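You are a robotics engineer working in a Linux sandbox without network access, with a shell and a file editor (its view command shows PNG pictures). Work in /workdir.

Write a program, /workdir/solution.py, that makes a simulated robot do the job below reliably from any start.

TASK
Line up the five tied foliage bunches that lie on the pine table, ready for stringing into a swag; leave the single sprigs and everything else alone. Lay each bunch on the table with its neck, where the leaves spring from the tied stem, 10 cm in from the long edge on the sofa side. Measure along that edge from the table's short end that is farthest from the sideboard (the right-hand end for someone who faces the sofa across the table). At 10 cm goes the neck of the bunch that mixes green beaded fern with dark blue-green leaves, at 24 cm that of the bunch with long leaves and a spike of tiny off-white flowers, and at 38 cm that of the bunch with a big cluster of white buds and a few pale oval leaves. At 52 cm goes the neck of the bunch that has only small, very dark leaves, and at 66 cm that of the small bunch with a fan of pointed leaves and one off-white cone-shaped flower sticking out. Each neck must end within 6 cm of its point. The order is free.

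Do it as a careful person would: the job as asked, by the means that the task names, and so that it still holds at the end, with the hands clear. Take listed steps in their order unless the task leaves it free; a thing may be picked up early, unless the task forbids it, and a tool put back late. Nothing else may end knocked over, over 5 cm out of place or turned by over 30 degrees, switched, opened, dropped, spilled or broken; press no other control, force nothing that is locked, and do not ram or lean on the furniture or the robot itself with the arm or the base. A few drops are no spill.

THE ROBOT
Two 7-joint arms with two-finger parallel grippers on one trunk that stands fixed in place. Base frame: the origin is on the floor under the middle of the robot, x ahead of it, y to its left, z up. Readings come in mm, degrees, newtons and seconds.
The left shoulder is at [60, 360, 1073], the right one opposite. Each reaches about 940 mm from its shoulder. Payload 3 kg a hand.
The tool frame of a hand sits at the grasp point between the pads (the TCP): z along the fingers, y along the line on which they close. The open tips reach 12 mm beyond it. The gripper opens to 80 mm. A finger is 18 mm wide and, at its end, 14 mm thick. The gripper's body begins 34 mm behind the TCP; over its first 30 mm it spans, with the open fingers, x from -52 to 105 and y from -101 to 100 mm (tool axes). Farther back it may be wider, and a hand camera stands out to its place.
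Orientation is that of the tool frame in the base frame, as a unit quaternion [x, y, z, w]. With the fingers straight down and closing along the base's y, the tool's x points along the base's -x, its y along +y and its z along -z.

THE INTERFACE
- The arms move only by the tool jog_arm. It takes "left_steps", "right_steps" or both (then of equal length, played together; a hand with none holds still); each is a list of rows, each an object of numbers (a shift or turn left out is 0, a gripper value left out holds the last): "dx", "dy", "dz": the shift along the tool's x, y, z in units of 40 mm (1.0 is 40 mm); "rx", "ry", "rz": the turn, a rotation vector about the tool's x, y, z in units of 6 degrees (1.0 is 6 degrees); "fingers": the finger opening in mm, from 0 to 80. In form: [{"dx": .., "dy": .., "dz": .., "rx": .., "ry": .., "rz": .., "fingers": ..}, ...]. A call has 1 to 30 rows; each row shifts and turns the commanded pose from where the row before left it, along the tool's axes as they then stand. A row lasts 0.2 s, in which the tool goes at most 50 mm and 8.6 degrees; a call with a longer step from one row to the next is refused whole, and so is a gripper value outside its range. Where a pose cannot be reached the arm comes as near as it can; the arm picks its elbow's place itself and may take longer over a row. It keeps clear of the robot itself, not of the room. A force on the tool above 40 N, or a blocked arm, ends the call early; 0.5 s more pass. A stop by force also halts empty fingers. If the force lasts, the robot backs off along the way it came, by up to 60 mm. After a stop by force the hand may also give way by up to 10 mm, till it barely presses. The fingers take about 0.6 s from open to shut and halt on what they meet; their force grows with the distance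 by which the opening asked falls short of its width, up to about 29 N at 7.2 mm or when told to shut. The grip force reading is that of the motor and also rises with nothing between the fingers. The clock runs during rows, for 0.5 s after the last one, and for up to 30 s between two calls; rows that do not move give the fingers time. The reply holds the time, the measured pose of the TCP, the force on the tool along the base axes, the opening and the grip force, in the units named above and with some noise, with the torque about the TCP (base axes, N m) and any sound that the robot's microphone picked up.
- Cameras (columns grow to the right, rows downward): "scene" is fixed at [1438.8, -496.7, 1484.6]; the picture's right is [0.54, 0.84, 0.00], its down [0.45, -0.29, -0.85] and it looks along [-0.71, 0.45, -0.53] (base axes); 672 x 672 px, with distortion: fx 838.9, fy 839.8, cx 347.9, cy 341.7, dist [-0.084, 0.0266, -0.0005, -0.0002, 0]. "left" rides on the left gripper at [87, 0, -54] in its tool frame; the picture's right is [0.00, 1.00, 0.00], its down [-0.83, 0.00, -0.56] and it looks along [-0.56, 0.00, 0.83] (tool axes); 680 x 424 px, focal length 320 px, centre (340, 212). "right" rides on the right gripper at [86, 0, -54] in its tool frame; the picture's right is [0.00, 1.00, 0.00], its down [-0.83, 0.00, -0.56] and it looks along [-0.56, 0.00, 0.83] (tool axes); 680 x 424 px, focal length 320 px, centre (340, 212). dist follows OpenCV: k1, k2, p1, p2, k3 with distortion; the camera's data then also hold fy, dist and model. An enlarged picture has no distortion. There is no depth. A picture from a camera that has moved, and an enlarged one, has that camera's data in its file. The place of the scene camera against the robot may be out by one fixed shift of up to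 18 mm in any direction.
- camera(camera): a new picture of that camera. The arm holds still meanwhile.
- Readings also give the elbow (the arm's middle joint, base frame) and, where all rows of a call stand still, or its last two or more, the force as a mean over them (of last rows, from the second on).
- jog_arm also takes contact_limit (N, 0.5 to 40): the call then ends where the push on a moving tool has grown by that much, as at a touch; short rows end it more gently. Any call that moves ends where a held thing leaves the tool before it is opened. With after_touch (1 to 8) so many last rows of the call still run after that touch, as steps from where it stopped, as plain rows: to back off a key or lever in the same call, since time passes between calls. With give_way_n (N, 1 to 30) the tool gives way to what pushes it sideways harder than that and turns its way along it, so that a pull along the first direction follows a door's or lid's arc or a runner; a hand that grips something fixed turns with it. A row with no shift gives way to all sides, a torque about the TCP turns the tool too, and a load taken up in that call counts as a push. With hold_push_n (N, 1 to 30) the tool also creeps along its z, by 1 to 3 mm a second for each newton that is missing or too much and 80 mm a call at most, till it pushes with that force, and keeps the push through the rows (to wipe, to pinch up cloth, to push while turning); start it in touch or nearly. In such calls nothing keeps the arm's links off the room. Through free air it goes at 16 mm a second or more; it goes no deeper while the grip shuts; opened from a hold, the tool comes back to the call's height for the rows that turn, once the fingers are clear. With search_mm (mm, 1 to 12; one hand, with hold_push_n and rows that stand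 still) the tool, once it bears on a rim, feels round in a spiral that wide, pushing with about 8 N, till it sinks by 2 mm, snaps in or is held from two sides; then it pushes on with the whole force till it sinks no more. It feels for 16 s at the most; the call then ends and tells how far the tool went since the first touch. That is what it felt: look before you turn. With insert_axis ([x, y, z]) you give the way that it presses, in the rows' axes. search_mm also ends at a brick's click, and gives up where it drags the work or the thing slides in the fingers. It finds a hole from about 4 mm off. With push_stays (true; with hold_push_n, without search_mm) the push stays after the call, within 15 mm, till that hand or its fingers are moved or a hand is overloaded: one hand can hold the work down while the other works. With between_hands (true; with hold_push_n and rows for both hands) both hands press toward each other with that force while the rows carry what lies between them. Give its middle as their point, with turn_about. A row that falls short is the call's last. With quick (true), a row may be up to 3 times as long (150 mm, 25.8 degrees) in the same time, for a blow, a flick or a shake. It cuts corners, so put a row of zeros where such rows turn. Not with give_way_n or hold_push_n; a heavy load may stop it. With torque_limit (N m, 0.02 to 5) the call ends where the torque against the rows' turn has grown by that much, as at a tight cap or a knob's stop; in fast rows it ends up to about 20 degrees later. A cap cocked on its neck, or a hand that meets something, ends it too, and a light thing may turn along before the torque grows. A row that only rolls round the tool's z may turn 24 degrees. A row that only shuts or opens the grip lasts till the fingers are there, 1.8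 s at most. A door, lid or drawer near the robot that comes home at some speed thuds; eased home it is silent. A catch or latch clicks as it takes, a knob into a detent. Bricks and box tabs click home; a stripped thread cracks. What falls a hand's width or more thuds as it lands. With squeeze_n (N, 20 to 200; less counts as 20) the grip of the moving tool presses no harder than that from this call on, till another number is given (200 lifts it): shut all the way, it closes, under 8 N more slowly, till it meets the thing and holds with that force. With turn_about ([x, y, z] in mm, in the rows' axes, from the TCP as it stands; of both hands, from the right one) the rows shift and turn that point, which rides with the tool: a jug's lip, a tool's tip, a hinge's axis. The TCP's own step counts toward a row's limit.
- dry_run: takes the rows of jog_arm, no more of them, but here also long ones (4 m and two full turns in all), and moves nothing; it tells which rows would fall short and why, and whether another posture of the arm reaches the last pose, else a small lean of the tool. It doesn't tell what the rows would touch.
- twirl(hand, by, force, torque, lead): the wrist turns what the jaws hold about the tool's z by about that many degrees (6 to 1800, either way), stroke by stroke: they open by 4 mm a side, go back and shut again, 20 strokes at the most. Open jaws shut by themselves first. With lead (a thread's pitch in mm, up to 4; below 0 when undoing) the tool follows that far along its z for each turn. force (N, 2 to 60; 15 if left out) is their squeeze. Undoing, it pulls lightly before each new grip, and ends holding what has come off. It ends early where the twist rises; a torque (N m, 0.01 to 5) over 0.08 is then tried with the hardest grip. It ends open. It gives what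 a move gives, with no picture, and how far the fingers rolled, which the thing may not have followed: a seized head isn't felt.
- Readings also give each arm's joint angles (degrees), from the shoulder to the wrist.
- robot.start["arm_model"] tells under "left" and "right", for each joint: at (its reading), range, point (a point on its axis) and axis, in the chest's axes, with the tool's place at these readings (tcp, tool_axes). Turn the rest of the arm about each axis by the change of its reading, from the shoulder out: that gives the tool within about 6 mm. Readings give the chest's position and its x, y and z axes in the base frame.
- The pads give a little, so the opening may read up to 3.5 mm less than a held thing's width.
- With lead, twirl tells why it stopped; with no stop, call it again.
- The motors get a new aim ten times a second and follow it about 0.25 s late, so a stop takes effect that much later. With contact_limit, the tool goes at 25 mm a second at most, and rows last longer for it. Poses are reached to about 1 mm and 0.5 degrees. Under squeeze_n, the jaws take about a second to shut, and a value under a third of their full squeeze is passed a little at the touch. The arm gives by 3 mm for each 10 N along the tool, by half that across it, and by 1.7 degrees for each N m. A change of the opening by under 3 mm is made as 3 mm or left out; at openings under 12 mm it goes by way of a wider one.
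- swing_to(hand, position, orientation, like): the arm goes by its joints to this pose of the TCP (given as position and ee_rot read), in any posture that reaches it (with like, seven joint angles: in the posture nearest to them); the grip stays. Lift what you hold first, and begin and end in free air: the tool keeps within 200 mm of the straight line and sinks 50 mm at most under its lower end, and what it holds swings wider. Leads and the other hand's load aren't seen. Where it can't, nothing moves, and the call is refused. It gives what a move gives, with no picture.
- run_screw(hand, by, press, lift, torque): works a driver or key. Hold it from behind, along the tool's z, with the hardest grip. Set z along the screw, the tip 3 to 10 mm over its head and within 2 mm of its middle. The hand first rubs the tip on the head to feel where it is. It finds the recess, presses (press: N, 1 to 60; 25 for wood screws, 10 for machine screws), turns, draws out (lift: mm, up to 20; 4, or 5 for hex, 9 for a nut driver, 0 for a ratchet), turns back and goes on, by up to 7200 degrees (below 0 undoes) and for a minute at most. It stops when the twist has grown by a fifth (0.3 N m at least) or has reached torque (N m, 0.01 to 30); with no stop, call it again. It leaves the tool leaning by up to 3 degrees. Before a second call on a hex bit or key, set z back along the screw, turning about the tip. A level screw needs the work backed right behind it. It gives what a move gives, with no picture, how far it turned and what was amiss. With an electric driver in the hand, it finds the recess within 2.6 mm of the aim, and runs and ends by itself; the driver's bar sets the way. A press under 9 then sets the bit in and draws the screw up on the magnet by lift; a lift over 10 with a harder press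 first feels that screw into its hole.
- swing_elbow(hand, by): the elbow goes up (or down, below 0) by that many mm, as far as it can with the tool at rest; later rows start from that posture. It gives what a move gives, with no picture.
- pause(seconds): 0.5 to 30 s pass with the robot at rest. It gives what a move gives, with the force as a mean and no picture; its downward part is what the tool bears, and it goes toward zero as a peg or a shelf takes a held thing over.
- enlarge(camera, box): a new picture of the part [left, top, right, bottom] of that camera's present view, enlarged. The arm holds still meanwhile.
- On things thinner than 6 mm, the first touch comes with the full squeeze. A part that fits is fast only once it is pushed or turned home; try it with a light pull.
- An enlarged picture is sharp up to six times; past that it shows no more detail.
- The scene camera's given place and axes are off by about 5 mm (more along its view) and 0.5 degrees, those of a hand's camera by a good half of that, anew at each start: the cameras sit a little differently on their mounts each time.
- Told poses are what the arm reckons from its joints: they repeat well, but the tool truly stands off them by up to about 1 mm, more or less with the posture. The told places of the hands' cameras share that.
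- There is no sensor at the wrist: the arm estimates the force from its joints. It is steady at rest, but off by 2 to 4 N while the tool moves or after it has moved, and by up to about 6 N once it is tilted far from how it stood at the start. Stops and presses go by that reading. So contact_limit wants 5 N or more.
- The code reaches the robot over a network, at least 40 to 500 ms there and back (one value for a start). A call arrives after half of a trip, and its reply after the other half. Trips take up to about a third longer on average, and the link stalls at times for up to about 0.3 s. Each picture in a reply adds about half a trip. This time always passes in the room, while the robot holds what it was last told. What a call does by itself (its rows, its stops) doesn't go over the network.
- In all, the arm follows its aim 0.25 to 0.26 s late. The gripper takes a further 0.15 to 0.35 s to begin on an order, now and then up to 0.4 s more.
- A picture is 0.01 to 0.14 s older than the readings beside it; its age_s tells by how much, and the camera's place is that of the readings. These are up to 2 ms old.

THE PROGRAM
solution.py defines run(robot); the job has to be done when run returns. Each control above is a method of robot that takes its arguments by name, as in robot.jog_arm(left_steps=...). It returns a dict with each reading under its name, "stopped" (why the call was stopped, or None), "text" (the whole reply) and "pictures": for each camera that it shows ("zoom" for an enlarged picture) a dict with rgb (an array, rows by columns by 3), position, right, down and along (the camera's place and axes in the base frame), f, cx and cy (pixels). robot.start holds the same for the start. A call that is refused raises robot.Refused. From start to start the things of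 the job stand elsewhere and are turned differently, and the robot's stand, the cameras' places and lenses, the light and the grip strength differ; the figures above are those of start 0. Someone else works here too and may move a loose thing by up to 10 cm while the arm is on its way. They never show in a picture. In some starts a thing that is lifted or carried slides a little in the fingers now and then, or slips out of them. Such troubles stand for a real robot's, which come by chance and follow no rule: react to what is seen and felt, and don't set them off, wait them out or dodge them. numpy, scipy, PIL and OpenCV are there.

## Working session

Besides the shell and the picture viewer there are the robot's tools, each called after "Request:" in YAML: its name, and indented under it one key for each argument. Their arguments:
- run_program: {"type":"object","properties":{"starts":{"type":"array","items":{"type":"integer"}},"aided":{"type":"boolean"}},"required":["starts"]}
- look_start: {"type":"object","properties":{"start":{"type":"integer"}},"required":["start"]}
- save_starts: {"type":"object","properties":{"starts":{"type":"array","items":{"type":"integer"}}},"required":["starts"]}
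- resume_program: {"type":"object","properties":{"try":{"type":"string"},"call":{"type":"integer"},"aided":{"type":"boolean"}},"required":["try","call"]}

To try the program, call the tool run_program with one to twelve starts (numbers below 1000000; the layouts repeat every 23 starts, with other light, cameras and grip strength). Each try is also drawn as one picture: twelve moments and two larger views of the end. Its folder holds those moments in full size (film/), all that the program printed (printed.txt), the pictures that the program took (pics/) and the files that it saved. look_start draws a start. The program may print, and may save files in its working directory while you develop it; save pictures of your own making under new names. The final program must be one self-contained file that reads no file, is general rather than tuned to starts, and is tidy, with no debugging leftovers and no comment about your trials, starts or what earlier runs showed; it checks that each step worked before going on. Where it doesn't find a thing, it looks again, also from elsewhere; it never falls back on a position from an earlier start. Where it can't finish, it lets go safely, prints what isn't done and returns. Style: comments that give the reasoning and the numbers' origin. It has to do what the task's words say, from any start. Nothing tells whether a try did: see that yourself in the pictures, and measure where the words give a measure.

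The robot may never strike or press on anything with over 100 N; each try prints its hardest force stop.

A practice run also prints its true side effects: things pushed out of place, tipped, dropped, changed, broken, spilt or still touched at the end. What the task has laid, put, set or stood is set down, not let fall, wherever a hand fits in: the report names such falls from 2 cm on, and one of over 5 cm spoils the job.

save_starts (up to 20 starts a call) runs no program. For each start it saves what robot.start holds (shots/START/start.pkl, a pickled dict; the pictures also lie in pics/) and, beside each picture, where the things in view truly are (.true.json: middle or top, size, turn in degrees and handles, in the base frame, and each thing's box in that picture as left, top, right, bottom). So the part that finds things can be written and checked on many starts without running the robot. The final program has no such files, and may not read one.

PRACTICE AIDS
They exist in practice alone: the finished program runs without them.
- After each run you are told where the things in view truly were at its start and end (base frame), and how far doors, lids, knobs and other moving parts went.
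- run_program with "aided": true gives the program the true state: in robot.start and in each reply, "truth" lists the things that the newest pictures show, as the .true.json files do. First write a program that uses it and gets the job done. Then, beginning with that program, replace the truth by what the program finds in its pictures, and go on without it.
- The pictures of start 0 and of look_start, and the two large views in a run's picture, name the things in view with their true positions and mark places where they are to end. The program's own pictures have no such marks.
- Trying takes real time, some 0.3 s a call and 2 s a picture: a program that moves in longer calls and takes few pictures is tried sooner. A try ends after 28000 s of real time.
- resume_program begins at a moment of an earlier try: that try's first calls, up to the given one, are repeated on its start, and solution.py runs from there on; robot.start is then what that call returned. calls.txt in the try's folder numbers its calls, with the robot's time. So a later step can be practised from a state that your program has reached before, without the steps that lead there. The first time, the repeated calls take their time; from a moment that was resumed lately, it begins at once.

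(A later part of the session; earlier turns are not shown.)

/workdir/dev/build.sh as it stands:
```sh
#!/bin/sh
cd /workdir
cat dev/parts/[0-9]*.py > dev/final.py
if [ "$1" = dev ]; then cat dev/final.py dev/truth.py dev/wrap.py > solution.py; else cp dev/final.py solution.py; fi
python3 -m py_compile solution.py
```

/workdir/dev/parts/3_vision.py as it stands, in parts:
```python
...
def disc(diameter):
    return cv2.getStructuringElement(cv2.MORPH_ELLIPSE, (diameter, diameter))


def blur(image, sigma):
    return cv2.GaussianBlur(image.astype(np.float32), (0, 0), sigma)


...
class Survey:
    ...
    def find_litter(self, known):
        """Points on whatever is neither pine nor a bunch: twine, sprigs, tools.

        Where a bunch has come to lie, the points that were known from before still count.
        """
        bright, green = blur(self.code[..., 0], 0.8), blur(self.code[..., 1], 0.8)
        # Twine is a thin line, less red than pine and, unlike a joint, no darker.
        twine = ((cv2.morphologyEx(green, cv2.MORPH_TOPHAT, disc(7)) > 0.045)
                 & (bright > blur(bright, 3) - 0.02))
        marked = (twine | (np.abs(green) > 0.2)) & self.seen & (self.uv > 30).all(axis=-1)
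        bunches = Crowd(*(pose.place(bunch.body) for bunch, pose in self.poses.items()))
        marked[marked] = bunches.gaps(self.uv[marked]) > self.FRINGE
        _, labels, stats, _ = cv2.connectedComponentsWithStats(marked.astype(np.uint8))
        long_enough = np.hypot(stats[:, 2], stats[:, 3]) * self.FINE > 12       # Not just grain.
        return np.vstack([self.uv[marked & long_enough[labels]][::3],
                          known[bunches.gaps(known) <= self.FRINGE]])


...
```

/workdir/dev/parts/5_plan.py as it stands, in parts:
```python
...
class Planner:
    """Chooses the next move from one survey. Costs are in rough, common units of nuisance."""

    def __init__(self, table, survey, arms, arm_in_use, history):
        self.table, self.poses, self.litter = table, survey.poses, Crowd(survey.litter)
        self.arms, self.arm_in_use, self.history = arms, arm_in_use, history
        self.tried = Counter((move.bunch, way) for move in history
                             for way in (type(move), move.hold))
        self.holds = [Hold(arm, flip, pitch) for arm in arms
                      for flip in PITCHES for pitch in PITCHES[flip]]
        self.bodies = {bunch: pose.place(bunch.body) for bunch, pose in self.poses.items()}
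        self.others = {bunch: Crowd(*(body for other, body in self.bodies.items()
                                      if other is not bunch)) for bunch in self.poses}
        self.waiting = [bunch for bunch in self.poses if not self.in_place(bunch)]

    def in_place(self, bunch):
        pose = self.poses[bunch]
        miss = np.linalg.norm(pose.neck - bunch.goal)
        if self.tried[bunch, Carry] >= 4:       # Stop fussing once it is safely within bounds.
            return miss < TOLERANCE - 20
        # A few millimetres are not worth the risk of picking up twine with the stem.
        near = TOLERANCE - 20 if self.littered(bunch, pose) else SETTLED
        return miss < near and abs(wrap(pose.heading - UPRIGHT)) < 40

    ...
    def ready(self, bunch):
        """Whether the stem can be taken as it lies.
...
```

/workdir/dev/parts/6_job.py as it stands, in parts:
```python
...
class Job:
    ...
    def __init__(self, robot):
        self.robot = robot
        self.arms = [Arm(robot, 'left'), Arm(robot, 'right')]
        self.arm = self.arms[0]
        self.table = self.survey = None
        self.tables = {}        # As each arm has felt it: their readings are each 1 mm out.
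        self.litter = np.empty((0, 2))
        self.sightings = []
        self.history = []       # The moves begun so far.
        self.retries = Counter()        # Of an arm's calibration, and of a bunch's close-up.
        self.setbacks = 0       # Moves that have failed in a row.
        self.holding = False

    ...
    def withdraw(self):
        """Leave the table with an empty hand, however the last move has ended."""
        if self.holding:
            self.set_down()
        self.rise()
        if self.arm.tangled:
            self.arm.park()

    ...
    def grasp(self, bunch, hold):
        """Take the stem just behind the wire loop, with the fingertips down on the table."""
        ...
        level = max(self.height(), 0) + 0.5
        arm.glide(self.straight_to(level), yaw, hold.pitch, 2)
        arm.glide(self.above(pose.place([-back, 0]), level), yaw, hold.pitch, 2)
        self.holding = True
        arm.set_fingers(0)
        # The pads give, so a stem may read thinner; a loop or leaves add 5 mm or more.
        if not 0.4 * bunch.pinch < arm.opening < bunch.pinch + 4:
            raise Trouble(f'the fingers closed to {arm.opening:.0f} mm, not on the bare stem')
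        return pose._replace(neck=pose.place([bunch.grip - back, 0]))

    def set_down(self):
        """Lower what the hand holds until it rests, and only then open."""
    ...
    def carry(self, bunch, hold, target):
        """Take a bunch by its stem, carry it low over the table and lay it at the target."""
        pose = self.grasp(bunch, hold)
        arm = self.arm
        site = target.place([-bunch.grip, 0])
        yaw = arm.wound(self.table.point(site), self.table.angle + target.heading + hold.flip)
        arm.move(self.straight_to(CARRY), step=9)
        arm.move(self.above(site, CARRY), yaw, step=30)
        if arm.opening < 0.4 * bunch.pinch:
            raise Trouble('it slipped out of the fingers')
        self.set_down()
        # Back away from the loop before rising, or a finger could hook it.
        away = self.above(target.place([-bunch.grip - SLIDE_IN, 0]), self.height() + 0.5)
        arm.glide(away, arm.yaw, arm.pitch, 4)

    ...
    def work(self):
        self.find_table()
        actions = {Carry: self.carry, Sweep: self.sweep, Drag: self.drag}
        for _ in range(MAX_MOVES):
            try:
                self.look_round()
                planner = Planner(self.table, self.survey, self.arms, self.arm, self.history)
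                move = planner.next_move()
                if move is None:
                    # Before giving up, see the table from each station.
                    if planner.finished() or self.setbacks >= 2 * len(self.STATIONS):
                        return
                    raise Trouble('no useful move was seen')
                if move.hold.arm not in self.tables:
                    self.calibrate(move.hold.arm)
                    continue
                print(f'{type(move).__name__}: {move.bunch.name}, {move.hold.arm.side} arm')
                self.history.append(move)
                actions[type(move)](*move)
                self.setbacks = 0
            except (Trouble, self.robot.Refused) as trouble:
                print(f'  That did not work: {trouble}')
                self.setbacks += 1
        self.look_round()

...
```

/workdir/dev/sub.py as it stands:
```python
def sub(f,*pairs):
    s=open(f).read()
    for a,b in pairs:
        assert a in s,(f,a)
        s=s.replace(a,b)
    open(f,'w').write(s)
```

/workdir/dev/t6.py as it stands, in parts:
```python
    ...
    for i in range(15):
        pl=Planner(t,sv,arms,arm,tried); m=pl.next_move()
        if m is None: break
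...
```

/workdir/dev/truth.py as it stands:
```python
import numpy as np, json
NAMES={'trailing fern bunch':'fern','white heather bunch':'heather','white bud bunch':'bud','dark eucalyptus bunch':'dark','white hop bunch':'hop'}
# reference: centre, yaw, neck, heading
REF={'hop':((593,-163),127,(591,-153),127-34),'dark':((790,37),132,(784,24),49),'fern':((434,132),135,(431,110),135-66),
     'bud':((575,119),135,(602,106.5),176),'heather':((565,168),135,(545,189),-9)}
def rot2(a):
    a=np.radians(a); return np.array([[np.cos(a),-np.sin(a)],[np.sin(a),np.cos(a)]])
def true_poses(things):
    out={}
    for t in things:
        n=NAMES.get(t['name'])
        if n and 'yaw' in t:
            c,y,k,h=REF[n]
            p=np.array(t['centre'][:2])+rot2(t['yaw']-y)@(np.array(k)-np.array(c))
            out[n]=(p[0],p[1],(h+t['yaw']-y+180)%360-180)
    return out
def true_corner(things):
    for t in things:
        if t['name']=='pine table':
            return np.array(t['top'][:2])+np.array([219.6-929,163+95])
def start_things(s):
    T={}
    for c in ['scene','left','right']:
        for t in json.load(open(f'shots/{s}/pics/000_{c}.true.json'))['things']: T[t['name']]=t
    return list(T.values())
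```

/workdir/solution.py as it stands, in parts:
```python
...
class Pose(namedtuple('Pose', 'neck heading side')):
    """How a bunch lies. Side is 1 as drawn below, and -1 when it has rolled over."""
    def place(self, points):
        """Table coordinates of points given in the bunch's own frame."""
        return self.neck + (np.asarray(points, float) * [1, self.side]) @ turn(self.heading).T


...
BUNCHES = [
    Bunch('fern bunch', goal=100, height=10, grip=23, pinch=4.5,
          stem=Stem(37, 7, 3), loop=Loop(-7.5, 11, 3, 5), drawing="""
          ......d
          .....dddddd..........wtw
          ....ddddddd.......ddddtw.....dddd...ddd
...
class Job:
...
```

```bash
cd /workdir && python3 - <<'E'
import sys; sys.path.insert(0,'dev')
from sub import sub
sub('dev/parts/3_vision.py',
 ("""        # Twine is a thin line, less red than pine and, unlike a joint, no darker.
        twine = ((cv2.morphologyEx(green, cv2.MORPH_TOPHAT, disc(7)) > 0.045)
                 & (bright > blur(bright, 3) - 0.02))
        marked = (twine | (np.abs(green) > 0.2)) & self.seen & (self.uv > 30).all(axis=-1)
""","""        # Twine is a thin line, less red than pine and, unlike a joint of the planks, no darker.
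        twine = ((cv2.morphologyEx(green, cv2.MORPH_TOPHAT, disc(7)) > 0.045)
                 & (bright > blur(bright, 3) - 0.02))
        joint = cv2.dilate(cv2.morphologyEx(bright, cv2.MORPH_BLACKHAT, disc(7)), disc(3)) > 0.2
        marked = (twine | (np.abs(green) > 0.2)) & ~joint & self.seen & (self.uv > 30).all(axis=-1)
"""))
E
cat > dev/inject.py <<'E'


# ---- dev only: first carry lands on the twine
_cy=Job.carry; _done=set()
def _carry(s,b,h,t):
    k=int(abs(s.robot.start['right_position'][1])*10)%2
    if b not in _done and b in BUNCHES[2:4] and np.linalg.norm(t.neck-b.goal)<20:
        _done.add(b)
        t=Pose(np.array([(386,160.),(372,53.)][k] if b is BUNCHES[2] else (545,300.)),t.heading if b is BUNCHES[2] else 100,t.side)
        print('   INJECT',t.neck.round(),round(t.heading),end='')
    _cy(s,b,h,t)
Job.carry=_carry
E
sh dev/build.sh dev; cat dev/inject.py >> solution.py; python3 -m py_compile solution.py; awk 'length>100{print FILENAME":"FNR": "length}' dev/parts/*.py
```

```text
(no output)
```

Request:
run_program:
  starts: [60,61,55]
  aided: true

```text
start 60: the program ran to its end; ended at 404 s after 248 calls; force stops 0; side effects: none; picture: runs/029_start60/film.png
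truly, at the start (base frame, mm): white hop bunch middle [555.0, -206.0, 725.0], turned 152.0 degrees; pine table top [929.0, -165.0, 720.0], turned 135.0 degrees; dark eucalyptus bunch middle [752.0, -6.0, 734.0], turned 77.0 degrees; white bud bunch middle [575.0, 49.0, 729.0], turned 135.0 degrees; trailing fern bunch middle [434.0, 62.0, 724.0], turned 135.0 degrees; white heather bunch middle [565.0, 97.0, 727.0], turned 135.0 degrees; bead fern spray of the trailing fern bunch middle [474.0, 130.0, 728.0], turned to -0.4 degrees (shut 0.0, open 30.0); main spray of the trailing fern bunch middle [493.0, 140.0, 724.0], turned to 1.3 degrees (shut 0.0, open 30.0); dark eucalyptus spray of the trailing fern bunch middle [439.0, 137.0, 732.0], turned to 1.3 degrees (shut 0.0, open 30.0); sage leaf spray of the white bud bunch middle [539.0, 80.0, 736.0], turned to 0.4 degrees (shut 0.0, open 30.0); main spray of the white bud bunch middle [483.0, 65.0, 731.0], turned to 3.7 degrees (shut 0.0, open 30.0); leaf rosette of the white heather bunch middle [578.0, 89.0, 730.0], turned to -0.8 degrees (shut 0.0, open 30.0); white hop spray of the white hop bunch middle [486.0, -147.0, 732.0], turned to -0.7 degrees (shut 0.0, open 30.0); white bud spray of the white bud bunch middle [528.0, 32.0, 738.0], turned to -4.8 degrees (shut 0.0, open 30.0); willow leaf spray of the white hop bunch middle [546.0, -147.0, 730.0], turned to -0.4 degrees (shut 0.0, open 30.0); main spray of the white hop bunch middle [552.0, -150.0, 725.0], turned to 0.4 degrees (shut 0.0, open 30.0)
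truly, at the end (base frame, mm): white hop bunch middle [748.0, -324.0, 725.0], turned 81.0 degrees; pine table top [929.0, -165.0, 720.0], turned 135.0 degrees; dark eucalyptus bunch middle [663.0, -202.0, 734.0], turned 125.0 degrees; white bud bunch middle [583.0, -103.0, 727.0], turned 7.0 degrees; trailing fern bunch middle [367.0, 104.0, 724.0], turned 119.0 degrees; white heather bunch middle [487.0, -12.0, 727.0], turned -170.0 degrees; white bud spray of the white bud bunch middle [599.0, -57.0, 740.0], turned to -4.6 degrees (shut 0.0, open 30.0); sage leaf spray of the white bud bunch middle [630.0, -95.0, 733.0], turned to -0.7 degrees (shut 0.0, open 30.0); main spray of the white bud bunch middle [652.0, -40.0, 731.0], turned to 1.4 degrees (shut 0.0, open 30.0); short piece of twine middle [546.0, -107.0, 721.0]; leaf rosette of the white heather bunch middle [502.0, -6.0, 730.0], turned to -1.2 degrees (shut 0.0, open 30.0); main spray of the white heather bunch middle [571.0, 35.0, 729.0], turned to -0.3 degrees (shut 0.0, open 30.0); willow leaf spray of the white heather bunch middle [537.0, 56.0, 728.0], turned to -0.2 degrees (shut 0.0, open 30.0); dark eucalyptus spray of the dark eucalyptus bunch middle [701.0, -177.0, 736.0], turned to -2.0 degrees (shut 0.0, open 30.0); main spray of the dark eucalyptus bunch middle [726.0, -156.0, 729.0], turned to -0.0 degrees (shut 0.0, open 30.0); twine offcut middle [816.0, -102.0, 721.0]
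truly, parts that move: bead fern spray of the trailing fern bunch turns from 0 (shut) to 30 (open) degrees: -0.4 at the start, -2.8 to -0.1 on the way, -0.3 at the end; main spray of the trailing fern bunch turns from 0 (shut) to 30 (open) degrees: 1.3 at the start, -7.6 to 1.8 on the way, 1.4 at the end; dark eucalyptus spray of the trailing fern bunch turns from 0 (shut) to 30 (open) degrees: 1.3 at the start, -5.4 to 1.4 on the way, 1.3 at the end; sage leaf spray of the white bud bunch turns from 0 (shut) to 30 (open) degrees: 0.4 at the start, -0.8 to 1.1 on the way, -0.7 at the end; main spray of the white bud bunch turns from 0 (shut) to 30 (open) degrees: 3.7 at the start, -1 to 3.7 on the way, 1.4 at the end; leaf rosette of the white heather bunch turns from 0 (shut) to 30 (open) degrees: -0.8 at the start, -2.3 to -0.8 on the way, -1.2 at the end; white hop spray of the white hop bunch turns from 0 (shut) to 30 (open) degrees: -0.7 at the start, -2.3 to 5.4 on the way, -1.1 at the end; white bud spray of the white bud bunch turns from 0 (shut) to 30 (open) degrees: -4.8 at the start, -4.8 to -3.4 on the way, -4.6 at the end
   cal right [2.9 0.7] 719.0 720.0 [217.  83.] -45.4
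Carry: cone flower bunch, right arm
   fit 0.82 (2.5 -3.5 1) (1.9 0.5 -1) f0 p0 h0.8 w4.2
Carry: dark leaf bunch, right arm
   INJECT [545. 300.] 100   fit 0.69 (-1.2 1.3 0) (-2.3 1.5 5) f0 p0 h0.1 w5.1
Sweep: white bud bunch, right arm
Carry: white bud bunch, right arm
   INJECT [372.  53.] 90   fit 0.67 (-1.3 -0.5 0) (-0.9 -3.0 -2) f0 p0 h1.0 w3.9
Carry: fern bunch, right arm
   fit 0.81 (-6.0 0.7 -1) (-1.3 0.3 1) f0 p0 h0.6 w3.9
Carry: flower spike bunch, right arm
   fit 0.75 (-1.4 0.8 0) (-2.5 -0.2 0) f0 p0 h-0.1 w8.4
   cal left [5.  1.4] 720.0 720.2 [217.  83.] -45.4
Carry: white bud bunch, left arm
   fit 0.79 (0.3 3.7 -1) (3.2 -0.3 1) f180 p0 h2.3 w4.2
Carry: dark leaf bunch, right arm
   fit 0.52 (-5.2 4.0 -1) (1.3 3.8 7) f0 p-6 h42.1 w24.3
  That did not work: its stem is not where the survey showed it
Drag: dark leaf bunch, right arm
Carry: dark leaf bunch, right arm
   fit 0.68 (-0.6 1.7 0) (-1.6 0.2 2) f0 p6 h0.5 w5.1
Done: the neck of the fern bunch is 2 mm from its point
Done: the neck of the flower spike bunch is 2 mm from its point
Done: the neck of the white bud bunch is 4 mm from its point
Done: the neck of the dark leaf bunch is 7 mm from its point
Done: the neck of the cone flower bunch is 11 mm from its point

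start 61: the program ran to its end; ended at 453 s after 272 calls; force stops 1, the hardest at 40 N; side effects: none; picture: runs/029_start61/film.png
truly, at the start (base frame, mm): white hop bunch middle [549.0, -197.0, 725.0], turned 147.0 degrees; pine table top [929.0, -165.0, 720.0], turned 135.0 degrees; dark eucalyptus bunch middle [768.0, 36.0, 734.0], turned 72.0 degrees; white bud bunch middle [575.0, 48.0, 729.0], turned 136.0 degrees; trailing fern bunch middle [421.0, 93.0, 724.0], turned 122.0 degrees; white heather bunch middle [565.0, 97.0, 727.0], turned 135.0 degrees; willow leaf spray of the white heather bunch middle [650.0, 96.0, 728.0], turned to -0.2 degrees (shut 0.0, open 30.0); leaf rosette of the white heather bunch middle [578.0, 89.0, 730.0], turned to -0.8 degrees (shut 0.0, open 30.0); willow leaf spray of the white hop bunch middle [546.0, -138.0, 730.0], turned to -0.4 degrees (shut 0.0, open 30.0); main spray of the white heather bunch middle [652.0, 56.0, 729.0], turned to -0.3 degrees (shut 0.0, open 30.0); white hop spray of the white hop bunch middle [486.0, -133.0, 732.0], turned to -0.9 degrees (shut 0.0, open 30.0); main spray of the white hop bunch middle [552.0, -141.0, 725.0], turned to 0.7 degrees (shut 0.0, open 30.0); sage leaf spray of the white bud bunch middle [539.0, 80.0, 736.0], turned to -0.3 degrees (shut 0.0, open 30.0); main spray of the trailing fern bunch middle [497.0, 156.0, 724.0], turned to 1.2 degrees (shut 0.0, open 30.0); bead fern spray of the trailing fern bunch middle [476.0, 150.0, 728.0], turned to -0.4 degrees (shut 0.0, open 30.0); short piece of twine middle [547.0, -108.0, 721.0]
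truly, at the end (base frame, mm): white hop bunch middle [754.0, -325.0, 725.0], turned 82.0 degrees; pine table top [929.0, -165.0, 720.0], turned 135.0 degrees; dark eucalyptus bunch middle [668.0, -204.0, 734.0], turned 125.0 degrees; white bud bunch middle [587.0, -104.0, 727.0], turned 8.0 degrees; trailing fern bunch middle [371.0, 100.0, 724.0], turned 119.0 degrees; white heather bunch middle [495.0, -10.0, 727.0], turned -169.0 degrees; white bud spray of the white bud bunch middle [603.0, -58.0, 740.0], turned to -4.5 degrees (shut 0.0, open 30.0); sage leaf spray of the white bud bunch middle [635.0, -96.0, 733.0], turned to -0.7 degrees (shut 0.0, open 30.0); main spray of the white bud bunch middle [656.0, -41.0, 731.0], turned to 1.3 degrees (shut 0.0, open 30.0); short piece of twine middle [549.0, -114.0, 721.0]; leaf rosette of the white heather bunch middle [509.0, -4.0, 730.0], turned to -1.1 degrees (shut 0.0, open 30.0); main spray of the white heather bunch middle [578.0, 39.0, 729.0], turned to -0.3 degrees (shut 0.0, open 30.0); dark eucalyptus spray of the dark eucalyptus bunch middle [706.0, -179.0, 736.0], turned to -2.0 degrees (shut 0.0, open 30.0); willow leaf spray of the white heather bunch middle [544.0, 60.0, 728.0], turned to -0.2 degrees (shut 0.0, open 30.0); main spray of the dark eucalyptus bunch middle [730.0, -159.0, 729.0], turned to -0.0 degrees (shut 0.0, open 30.0); twine offcut middle [814.0, -102.0, 721.0]
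truly, parts that move: willow leaf spray of the white heather bunch turns from 0 (shut) to 30 (open) degrees: -0.2 at the start, -5.7 to -0.2 on the way, -0.2 at the end; leaf rosette of the white heather bunch turns from 0 (shut) to 30 (open) degrees: -0.8 at the start, -1.7 to -0.6 on the way, -1.1 at the end; willow leaf spray of the white hop bunch turns from 0 (shut) to 30 (open) degrees: -0.4 at the start, -2.1 to -0.3 on the way, -0.4 at the end; main spray of the white heather bunch turns from 0 (shut) to 30 (open) degrees: -0.3 at the start, -1.7 to 1.3 on the way, -0.3 at the end; white hop spray of the white hop bunch turns from 0 (shut) to 30 (open) degrees: -0.9 at the start, -2.3 to -0.9 on the way, -1.2 at the end; main spray of the white hop bunch turns from 0 (shut) to 30 (open) degrees: 0.7 at the start, -1.2 to 0.7 on the way, 0 at the end; sage leaf spray of the white bud bunch turns from 0 (shut) to 30 (open) degrees: -0.3 at the start, -0.9 to -0 on the way, -0.7 at the end; main spray of the trailing fern bunch turns from 0 (shut) to 30 (open) degrees: 1.2 at the start, -0.9 to 2 on the way, 1.4 at the end
   cal right [-3.1  3. ] 717.2 720.4 [221.  80.] -44.8
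Carry: cone flower bunch, right arm
   fit 0.87 (3.7 -1.2 0) (2.7 0.0 -2) f0 p0 h0.8 w4.6
Carry: dark leaf bunch, right arm
   INJECT [545. 300.] 100   fit 0.81 (-6.2 2.7 -1) (0.8 0.5 4) f0 p0 h1.1 w5.3
Sweep: white bud bunch, right arm
Carry: dark leaf bunch, right arm
   fit 0.82 (-1.4 7.3 -1) (1.7 0.8 4) f0 p-6 h1.5 w5.3
Carry: white bud bunch, right arm
   INJECT [386. 160.] 90   fit 0.90 (2.3 -3.4 0) (3.6 -0.5 -2) f0 p0 h1.6 w4.1
Carry: fern bunch, right arm
   fit 0.83 (-1.3 2.8 0) (1.0 -0.7 0) f0 p0 h1.0 w4.4
Carry: flower spike bunch, right arm
   fit 0.83 (-3.7 4.2 -1) (-0.2 0.5 -1) f0 p0 h0.9 w9.0
  That did not work: stopped in row 1 (right hand): the held thing left the tool; the commanded pose is now the measured one
Carry: flower spike bunch, right arm
   fit 0.82 (-4.6 5.8 -1) (0.3 0.2 -1) f0 p0 h1.7 w9.0
  That did not work: stopped in row 6 (right hand): the held thing left the tool; the commanded pose is now the measured one
Carry: flower spike bunch, right arm
   fit 0.69 (-2.2 4.0 0) (-5.9 -2.5 -6) f180 p0 h1.2 w7.6
   cal left [-1.5  0.9] 720.4 720.4 [221.  80.] -44.8
Drag: white bud bunch, left arm
Carry: white bud bunch, left arm
   fit 0.75 (1.5 -2.4 0) (2.3 0.1 2) f180 p0 h2.2 w4.1
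Done: the neck of the fern bunch is 9 mm from its point
Done: the neck of the flower spike bunch is 3 mm from its point
Done: the neck of the white bud bunch is 4 mm from its point
Done: the neck of the dark leaf bunch is 3 mm from its point
Done: the neck of the cone flower bunch is 3 mm from its point

start 55: the program ran to its end; ended at 375 s after 233 calls; force stops 0; side effects: dark eucalyptus bunch was let fall 3 cm into its place; picture: runs/029_start55/film.png
truly, at the start (base frame, mm): white hop bunch middle [571.0, -161.0, 725.0], turned 112.0 degrees; pine table top [964.0, -130.0, 720.0], turned 135.0 degrees; dark eucalyptus bunch middle [771.0, -2.0, 734.0], turned 131.0 degrees; white bud bunch middle [610.0, 84.0, 729.0], turned 135.0 degrees; trailing fern bunch middle [469.0, 97.0, 724.0], turned 135.0 degrees; white heather bunch middle [601.0, 133.0, 727.0], turned 135.0 degrees; main spray of the trailing fern bunch middle [528.0, 175.0, 724.0], turned to 1.3 degrees (shut 0.0, open 30.0); bead fern spray of the trailing fern bunch middle [509.0, 165.0, 728.0], turned to -0.4 degrees (shut 0.0, open 30.0); sage leaf spray of the white bud bunch middle [574.0, 116.0, 736.0], turned to 0.4 degrees (shut 0.0, open 30.0); dark eucalyptus spray of the trailing fern bunch middle [474.0, 173.0, 732.0], turned to 1.3 degrees (shut 0.0, open 30.0); leaf rosette of the white heather bunch middle [614.0, 124.0, 730.0], turned to -0.8 degrees (shut 0.0, open 30.0); main spray of the white bud bunch middle [518.0, 100.0, 731.0], turned to 3.7 degrees (shut 0.0, open 30.0); white bud spray of the white bud bunch middle [563.0, 67.0, 738.0], turned to -4.8 degrees (shut 0.0, open 30.0); willow leaf spray of the white heather bunch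 middle [685.0, 131.0, 728.0], turned to -0.2 degrees (shut 0.0, open 30.0); willow leaf spray of the white hop bunch middle [601.0, -110.0, 730.0], turned to 0.1 degrees (shut 0.0, open 30.0); white hop spray of the white hop bunch middle [555.0, -71.0, 732.0], turned to -1.1 degrees (shut 0.0, open 30.0)
truly, at the end (base frame, mm): white hop bunch middle [784.0, -285.0, 725.0], turned 80.0 degrees; pine table top [964.0, -130.0, 720.0], turned 135.0 degrees; dark eucalyptus bunch middle [700.0, -143.0, 734.0], turned 127.0 degrees; white bud bunch middle [616.0, -62.0, 727.0], turned 10.0 degrees; trailing fern bunch middle [400.0, 142.0, 724.0], turned 120.0 degrees; white heather bunch middle [523.0, 26.0, 727.0], turned -170.0 degrees; white bud spray of the white bud bunch middle [630.0, -16.0, 740.0], turned to -4.8 degrees (shut 0.0, open 30.0); sage leaf spray of the white bud bunch middle [663.0, -52.0, 733.0], turned to -0.7 degrees (shut 0.0, open 30.0); main spray of the white bud bunch middle [683.0, 4.0, 731.0], turned to 1.2 degrees (shut 0.0, open 30.0); short piece of twine middle [583.0, -77.0, 721.0]; leaf rosette of the white heather bunch middle [537.0, 32.0, 730.0], turned to -1.2 degrees (shut 0.0, open 30.0); main spray of the white heather bunch middle [607.0, 73.0, 729.0], turned to -0.3 degrees (shut 0.0, open 30.0); dark eucalyptus spray of the dark eucalyptus bunch middle [737.0, -116.0, 736.0], turned to -2.0 degrees (shut 0.0, open 30.0); willow leaf spray of the white heather bunch middle [572.0, 95.0, 728.0], turned to -0.2 degrees (shut 0.0, open 30.0); main spray of the dark eucalyptus bunch middle [761.0, -95.0, 729.0], turned to 0.0 degrees (shut 0.0, open 30.0); twine offcut middle [850.0, -68.0, 721.0]
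truly, parts that move: main spray of the trailing fern bunch turns from 0 (shut) to 30 (open) degrees: 1.3 at the start, -3.9 to 1.5 on the way, 1.4 at the end; bead fern spray of the trailing fern bunch turns from 0 (shut) to 30 (open) degrees: -0.4 at the start, -2.8 to -0.3 on the way, -0.3 at the end; sage leaf spray of the white bud bunch turns from 0 (shut) to 30 (open) degrees: 0.4 at the start, -1.1 to 1 on the way, -0.7 at the end; dark eucalyptus spray of the trailing fern bunch turns from 0 (shut) to 30 (open) degrees: 1.3 at the start, -0.8 to 1.3 on the way, 1.3 at the end; leaf rosette of the white heather bunch turns from 0 (shut) to 30 (open) degrees: -0.8 at the start, -2.3 to -0.8 on the way, -1.2 at the end; main spray of the white bud bunch turns from 0 (shut) to 30 (open) degrees: 3.7 at the start, -0.9 to 6.5 on the way, 1.2 at the end; white bud spray of the white bud bunch turns from 0 (shut) to 30 (open) degrees: -4.8 at the start, -5.9 to -3.5 on the way, -4.8 at the end; willow leaf spray of the white heather bunch turns from 0 (shut) to 30 (open) degrees: -0.2 at the start, -5.7 to 0.4 on the way, -0.2 at the end
   cal right [-2.5  0.8] 720.9 720.2 [251. 118.] -45.0
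Carry: cone flower bunch, right arm
   fit 0.77 (0.6 0.3 1) (-0.4 1.5 1) f0 p0 h0.8 w4.5
Carry: dark leaf bunch, right arm
   INJECT [545. 300.] 100   fit 0.75 (-6.1 5.4 -2) (-1.9 -0.8 3) f0 p0 h1.1 w5.6
  That did not work: the right arm fell short of its aim
Carry: dark leaf bunch, right arm
   fit 0.77 (-6.3 4.5 0) (-1.6 0.5 5) f0 p-6 h0.8 w5.9
  That did not work: stopped in row 7 (right hand): the held thing left the tool; the commanded pose is now the measured one
Sweep: white bud bunch, right arm
Carry: white bud bunch, right arm
   INJECT [386. 160.] 90   fit 0.76 (0.9 3.3 -1) (-0.8 0.8 -1) f0 p6 h-0.0 w4.3
Carry: fern bunch, right arm
   fit 0.87 (-4.4 1.7 0) (-1.1 -0.9 2) f0 p0 h0.9 w4.2
Carry: flower spike bunch, right arm
   fit 0.77 (-3.5 -0.4 0) (-1.5 -1.9 0) f0 p0 h0.5 w8.8
   cal left [0.6 1.4] 720.2 720.2 [251. 118.] -45.0
Drag: white bud bunch, left arm
Carry: white bud bunch, left arm
   fit 0.73 (-3.5 1.2 0) (1.3 -0.7 3) f180 p0 h0.7 w4.3
Done: the neck of the fern bunch is 7 mm from its point
Done: the neck of the flower spike bunch is 5 mm from its point
Done: the neck of the white bud bunch is 4 mm from its point
Done: the neck of the dark leaf bunch is 21 mm from its point
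Done: the neck of the cone flower bunch is 5 mm from its point
```

```bash
cd /workdir && python3 - <<'E'
import sys; sys.path.insert(0,'dev')
from sub import sub
sub('dev/parts/5_plan.py',
 ("    def __init__(self, table, survey, arms, arm_in_use, history):","    def __init__(self, table, survey, arms, arm_in_use, history, fallen):"),
 ("        self.arms, self.arm_in_use, self.history = arms, arm_in_use, history\n",
  "        self.arms, self.arm_in_use, self.history, self.fallen = arms, arm_in_use, history, fallen\n"),
 ("""        # A few millimetres are not worth""","""        if bunch in self.fallen and self.ready(bunch):      # It is to be laid, not let fall.
            return False
        # A few millimetres are not worth"""))
sub('dev/parts/6_job.py',
 ("        self.retries = Counter() ","        self.fallen = set()     # Bunches that were picked up and have not been set down.\n        self.retries = Counter() "),
 ("""        pose = self.grasp(bunch, hold)
        arm = self.arm
""","""        self.grasp(bunch, hold)
        self.fallen.add(bunch)
        arm = self.arm
"""),
 ("""        return pose._replace(neck=pose.place([bunch.grip - back, 0]))
""",""),
 ("""        self.set_down()
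        # Back away""","""        self.set_down()
        self.fallen.discard(bunch)
        # Back away"""),
 ("""                planner = Planner(self.table, self.survey, self.arms, self.arm, self.history)
""","""                planner = Planner(self.table, self.survey, self.arms, self.arm,
                                  self.history, self.fallen)
"""))
sub('dev/t6.py',("Planner(t,sv,arms,arm,tried)","Planner(t,sv,arms,arm,tried,set())"))
E
sh dev/build.sh; awk 'length>100{print FILENAME":"FNR": "length}' dev/parts/*.py; sed -n '/    def carry(self/,/    def sweep(self/p' solution.py | head -24; grep -c "truth\|pickle\|INJECT" solution.py
```

```text
    def carry(self, bunch, hold, target):
        """Take a bunch by its stem, carry it low over the table and lay it at the target."""
        self.grasp(bunch, hold)
        self.fallen.add(bunch)
        arm = self.arm
        site = target.place([-bunch.grip, 0])
        yaw = arm.wound(self.table.point(site), self.table.angle + target.heading + hold.flip)
        arm.move(self.straight_to(CARRY), step=9)
        arm.move(self.above(site, CARRY), yaw, step=30)
        if arm.opening < 0.4 * bunch.pinch:
            raise Trouble('it slipped out of the fingers')
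        self.set_down()
        self.fallen.discard(bunch)
        # Back away from the loop before rising, or a finger could hook it.
        away = self.above(target.place([-bunch.grip - SLIDE_IN, 0]), self.height() + 0.5)
        arm.glide(away, arm.yaw, arm.pitch, 4)

    def sweep(self, bunch, hold, start, end):
0
```

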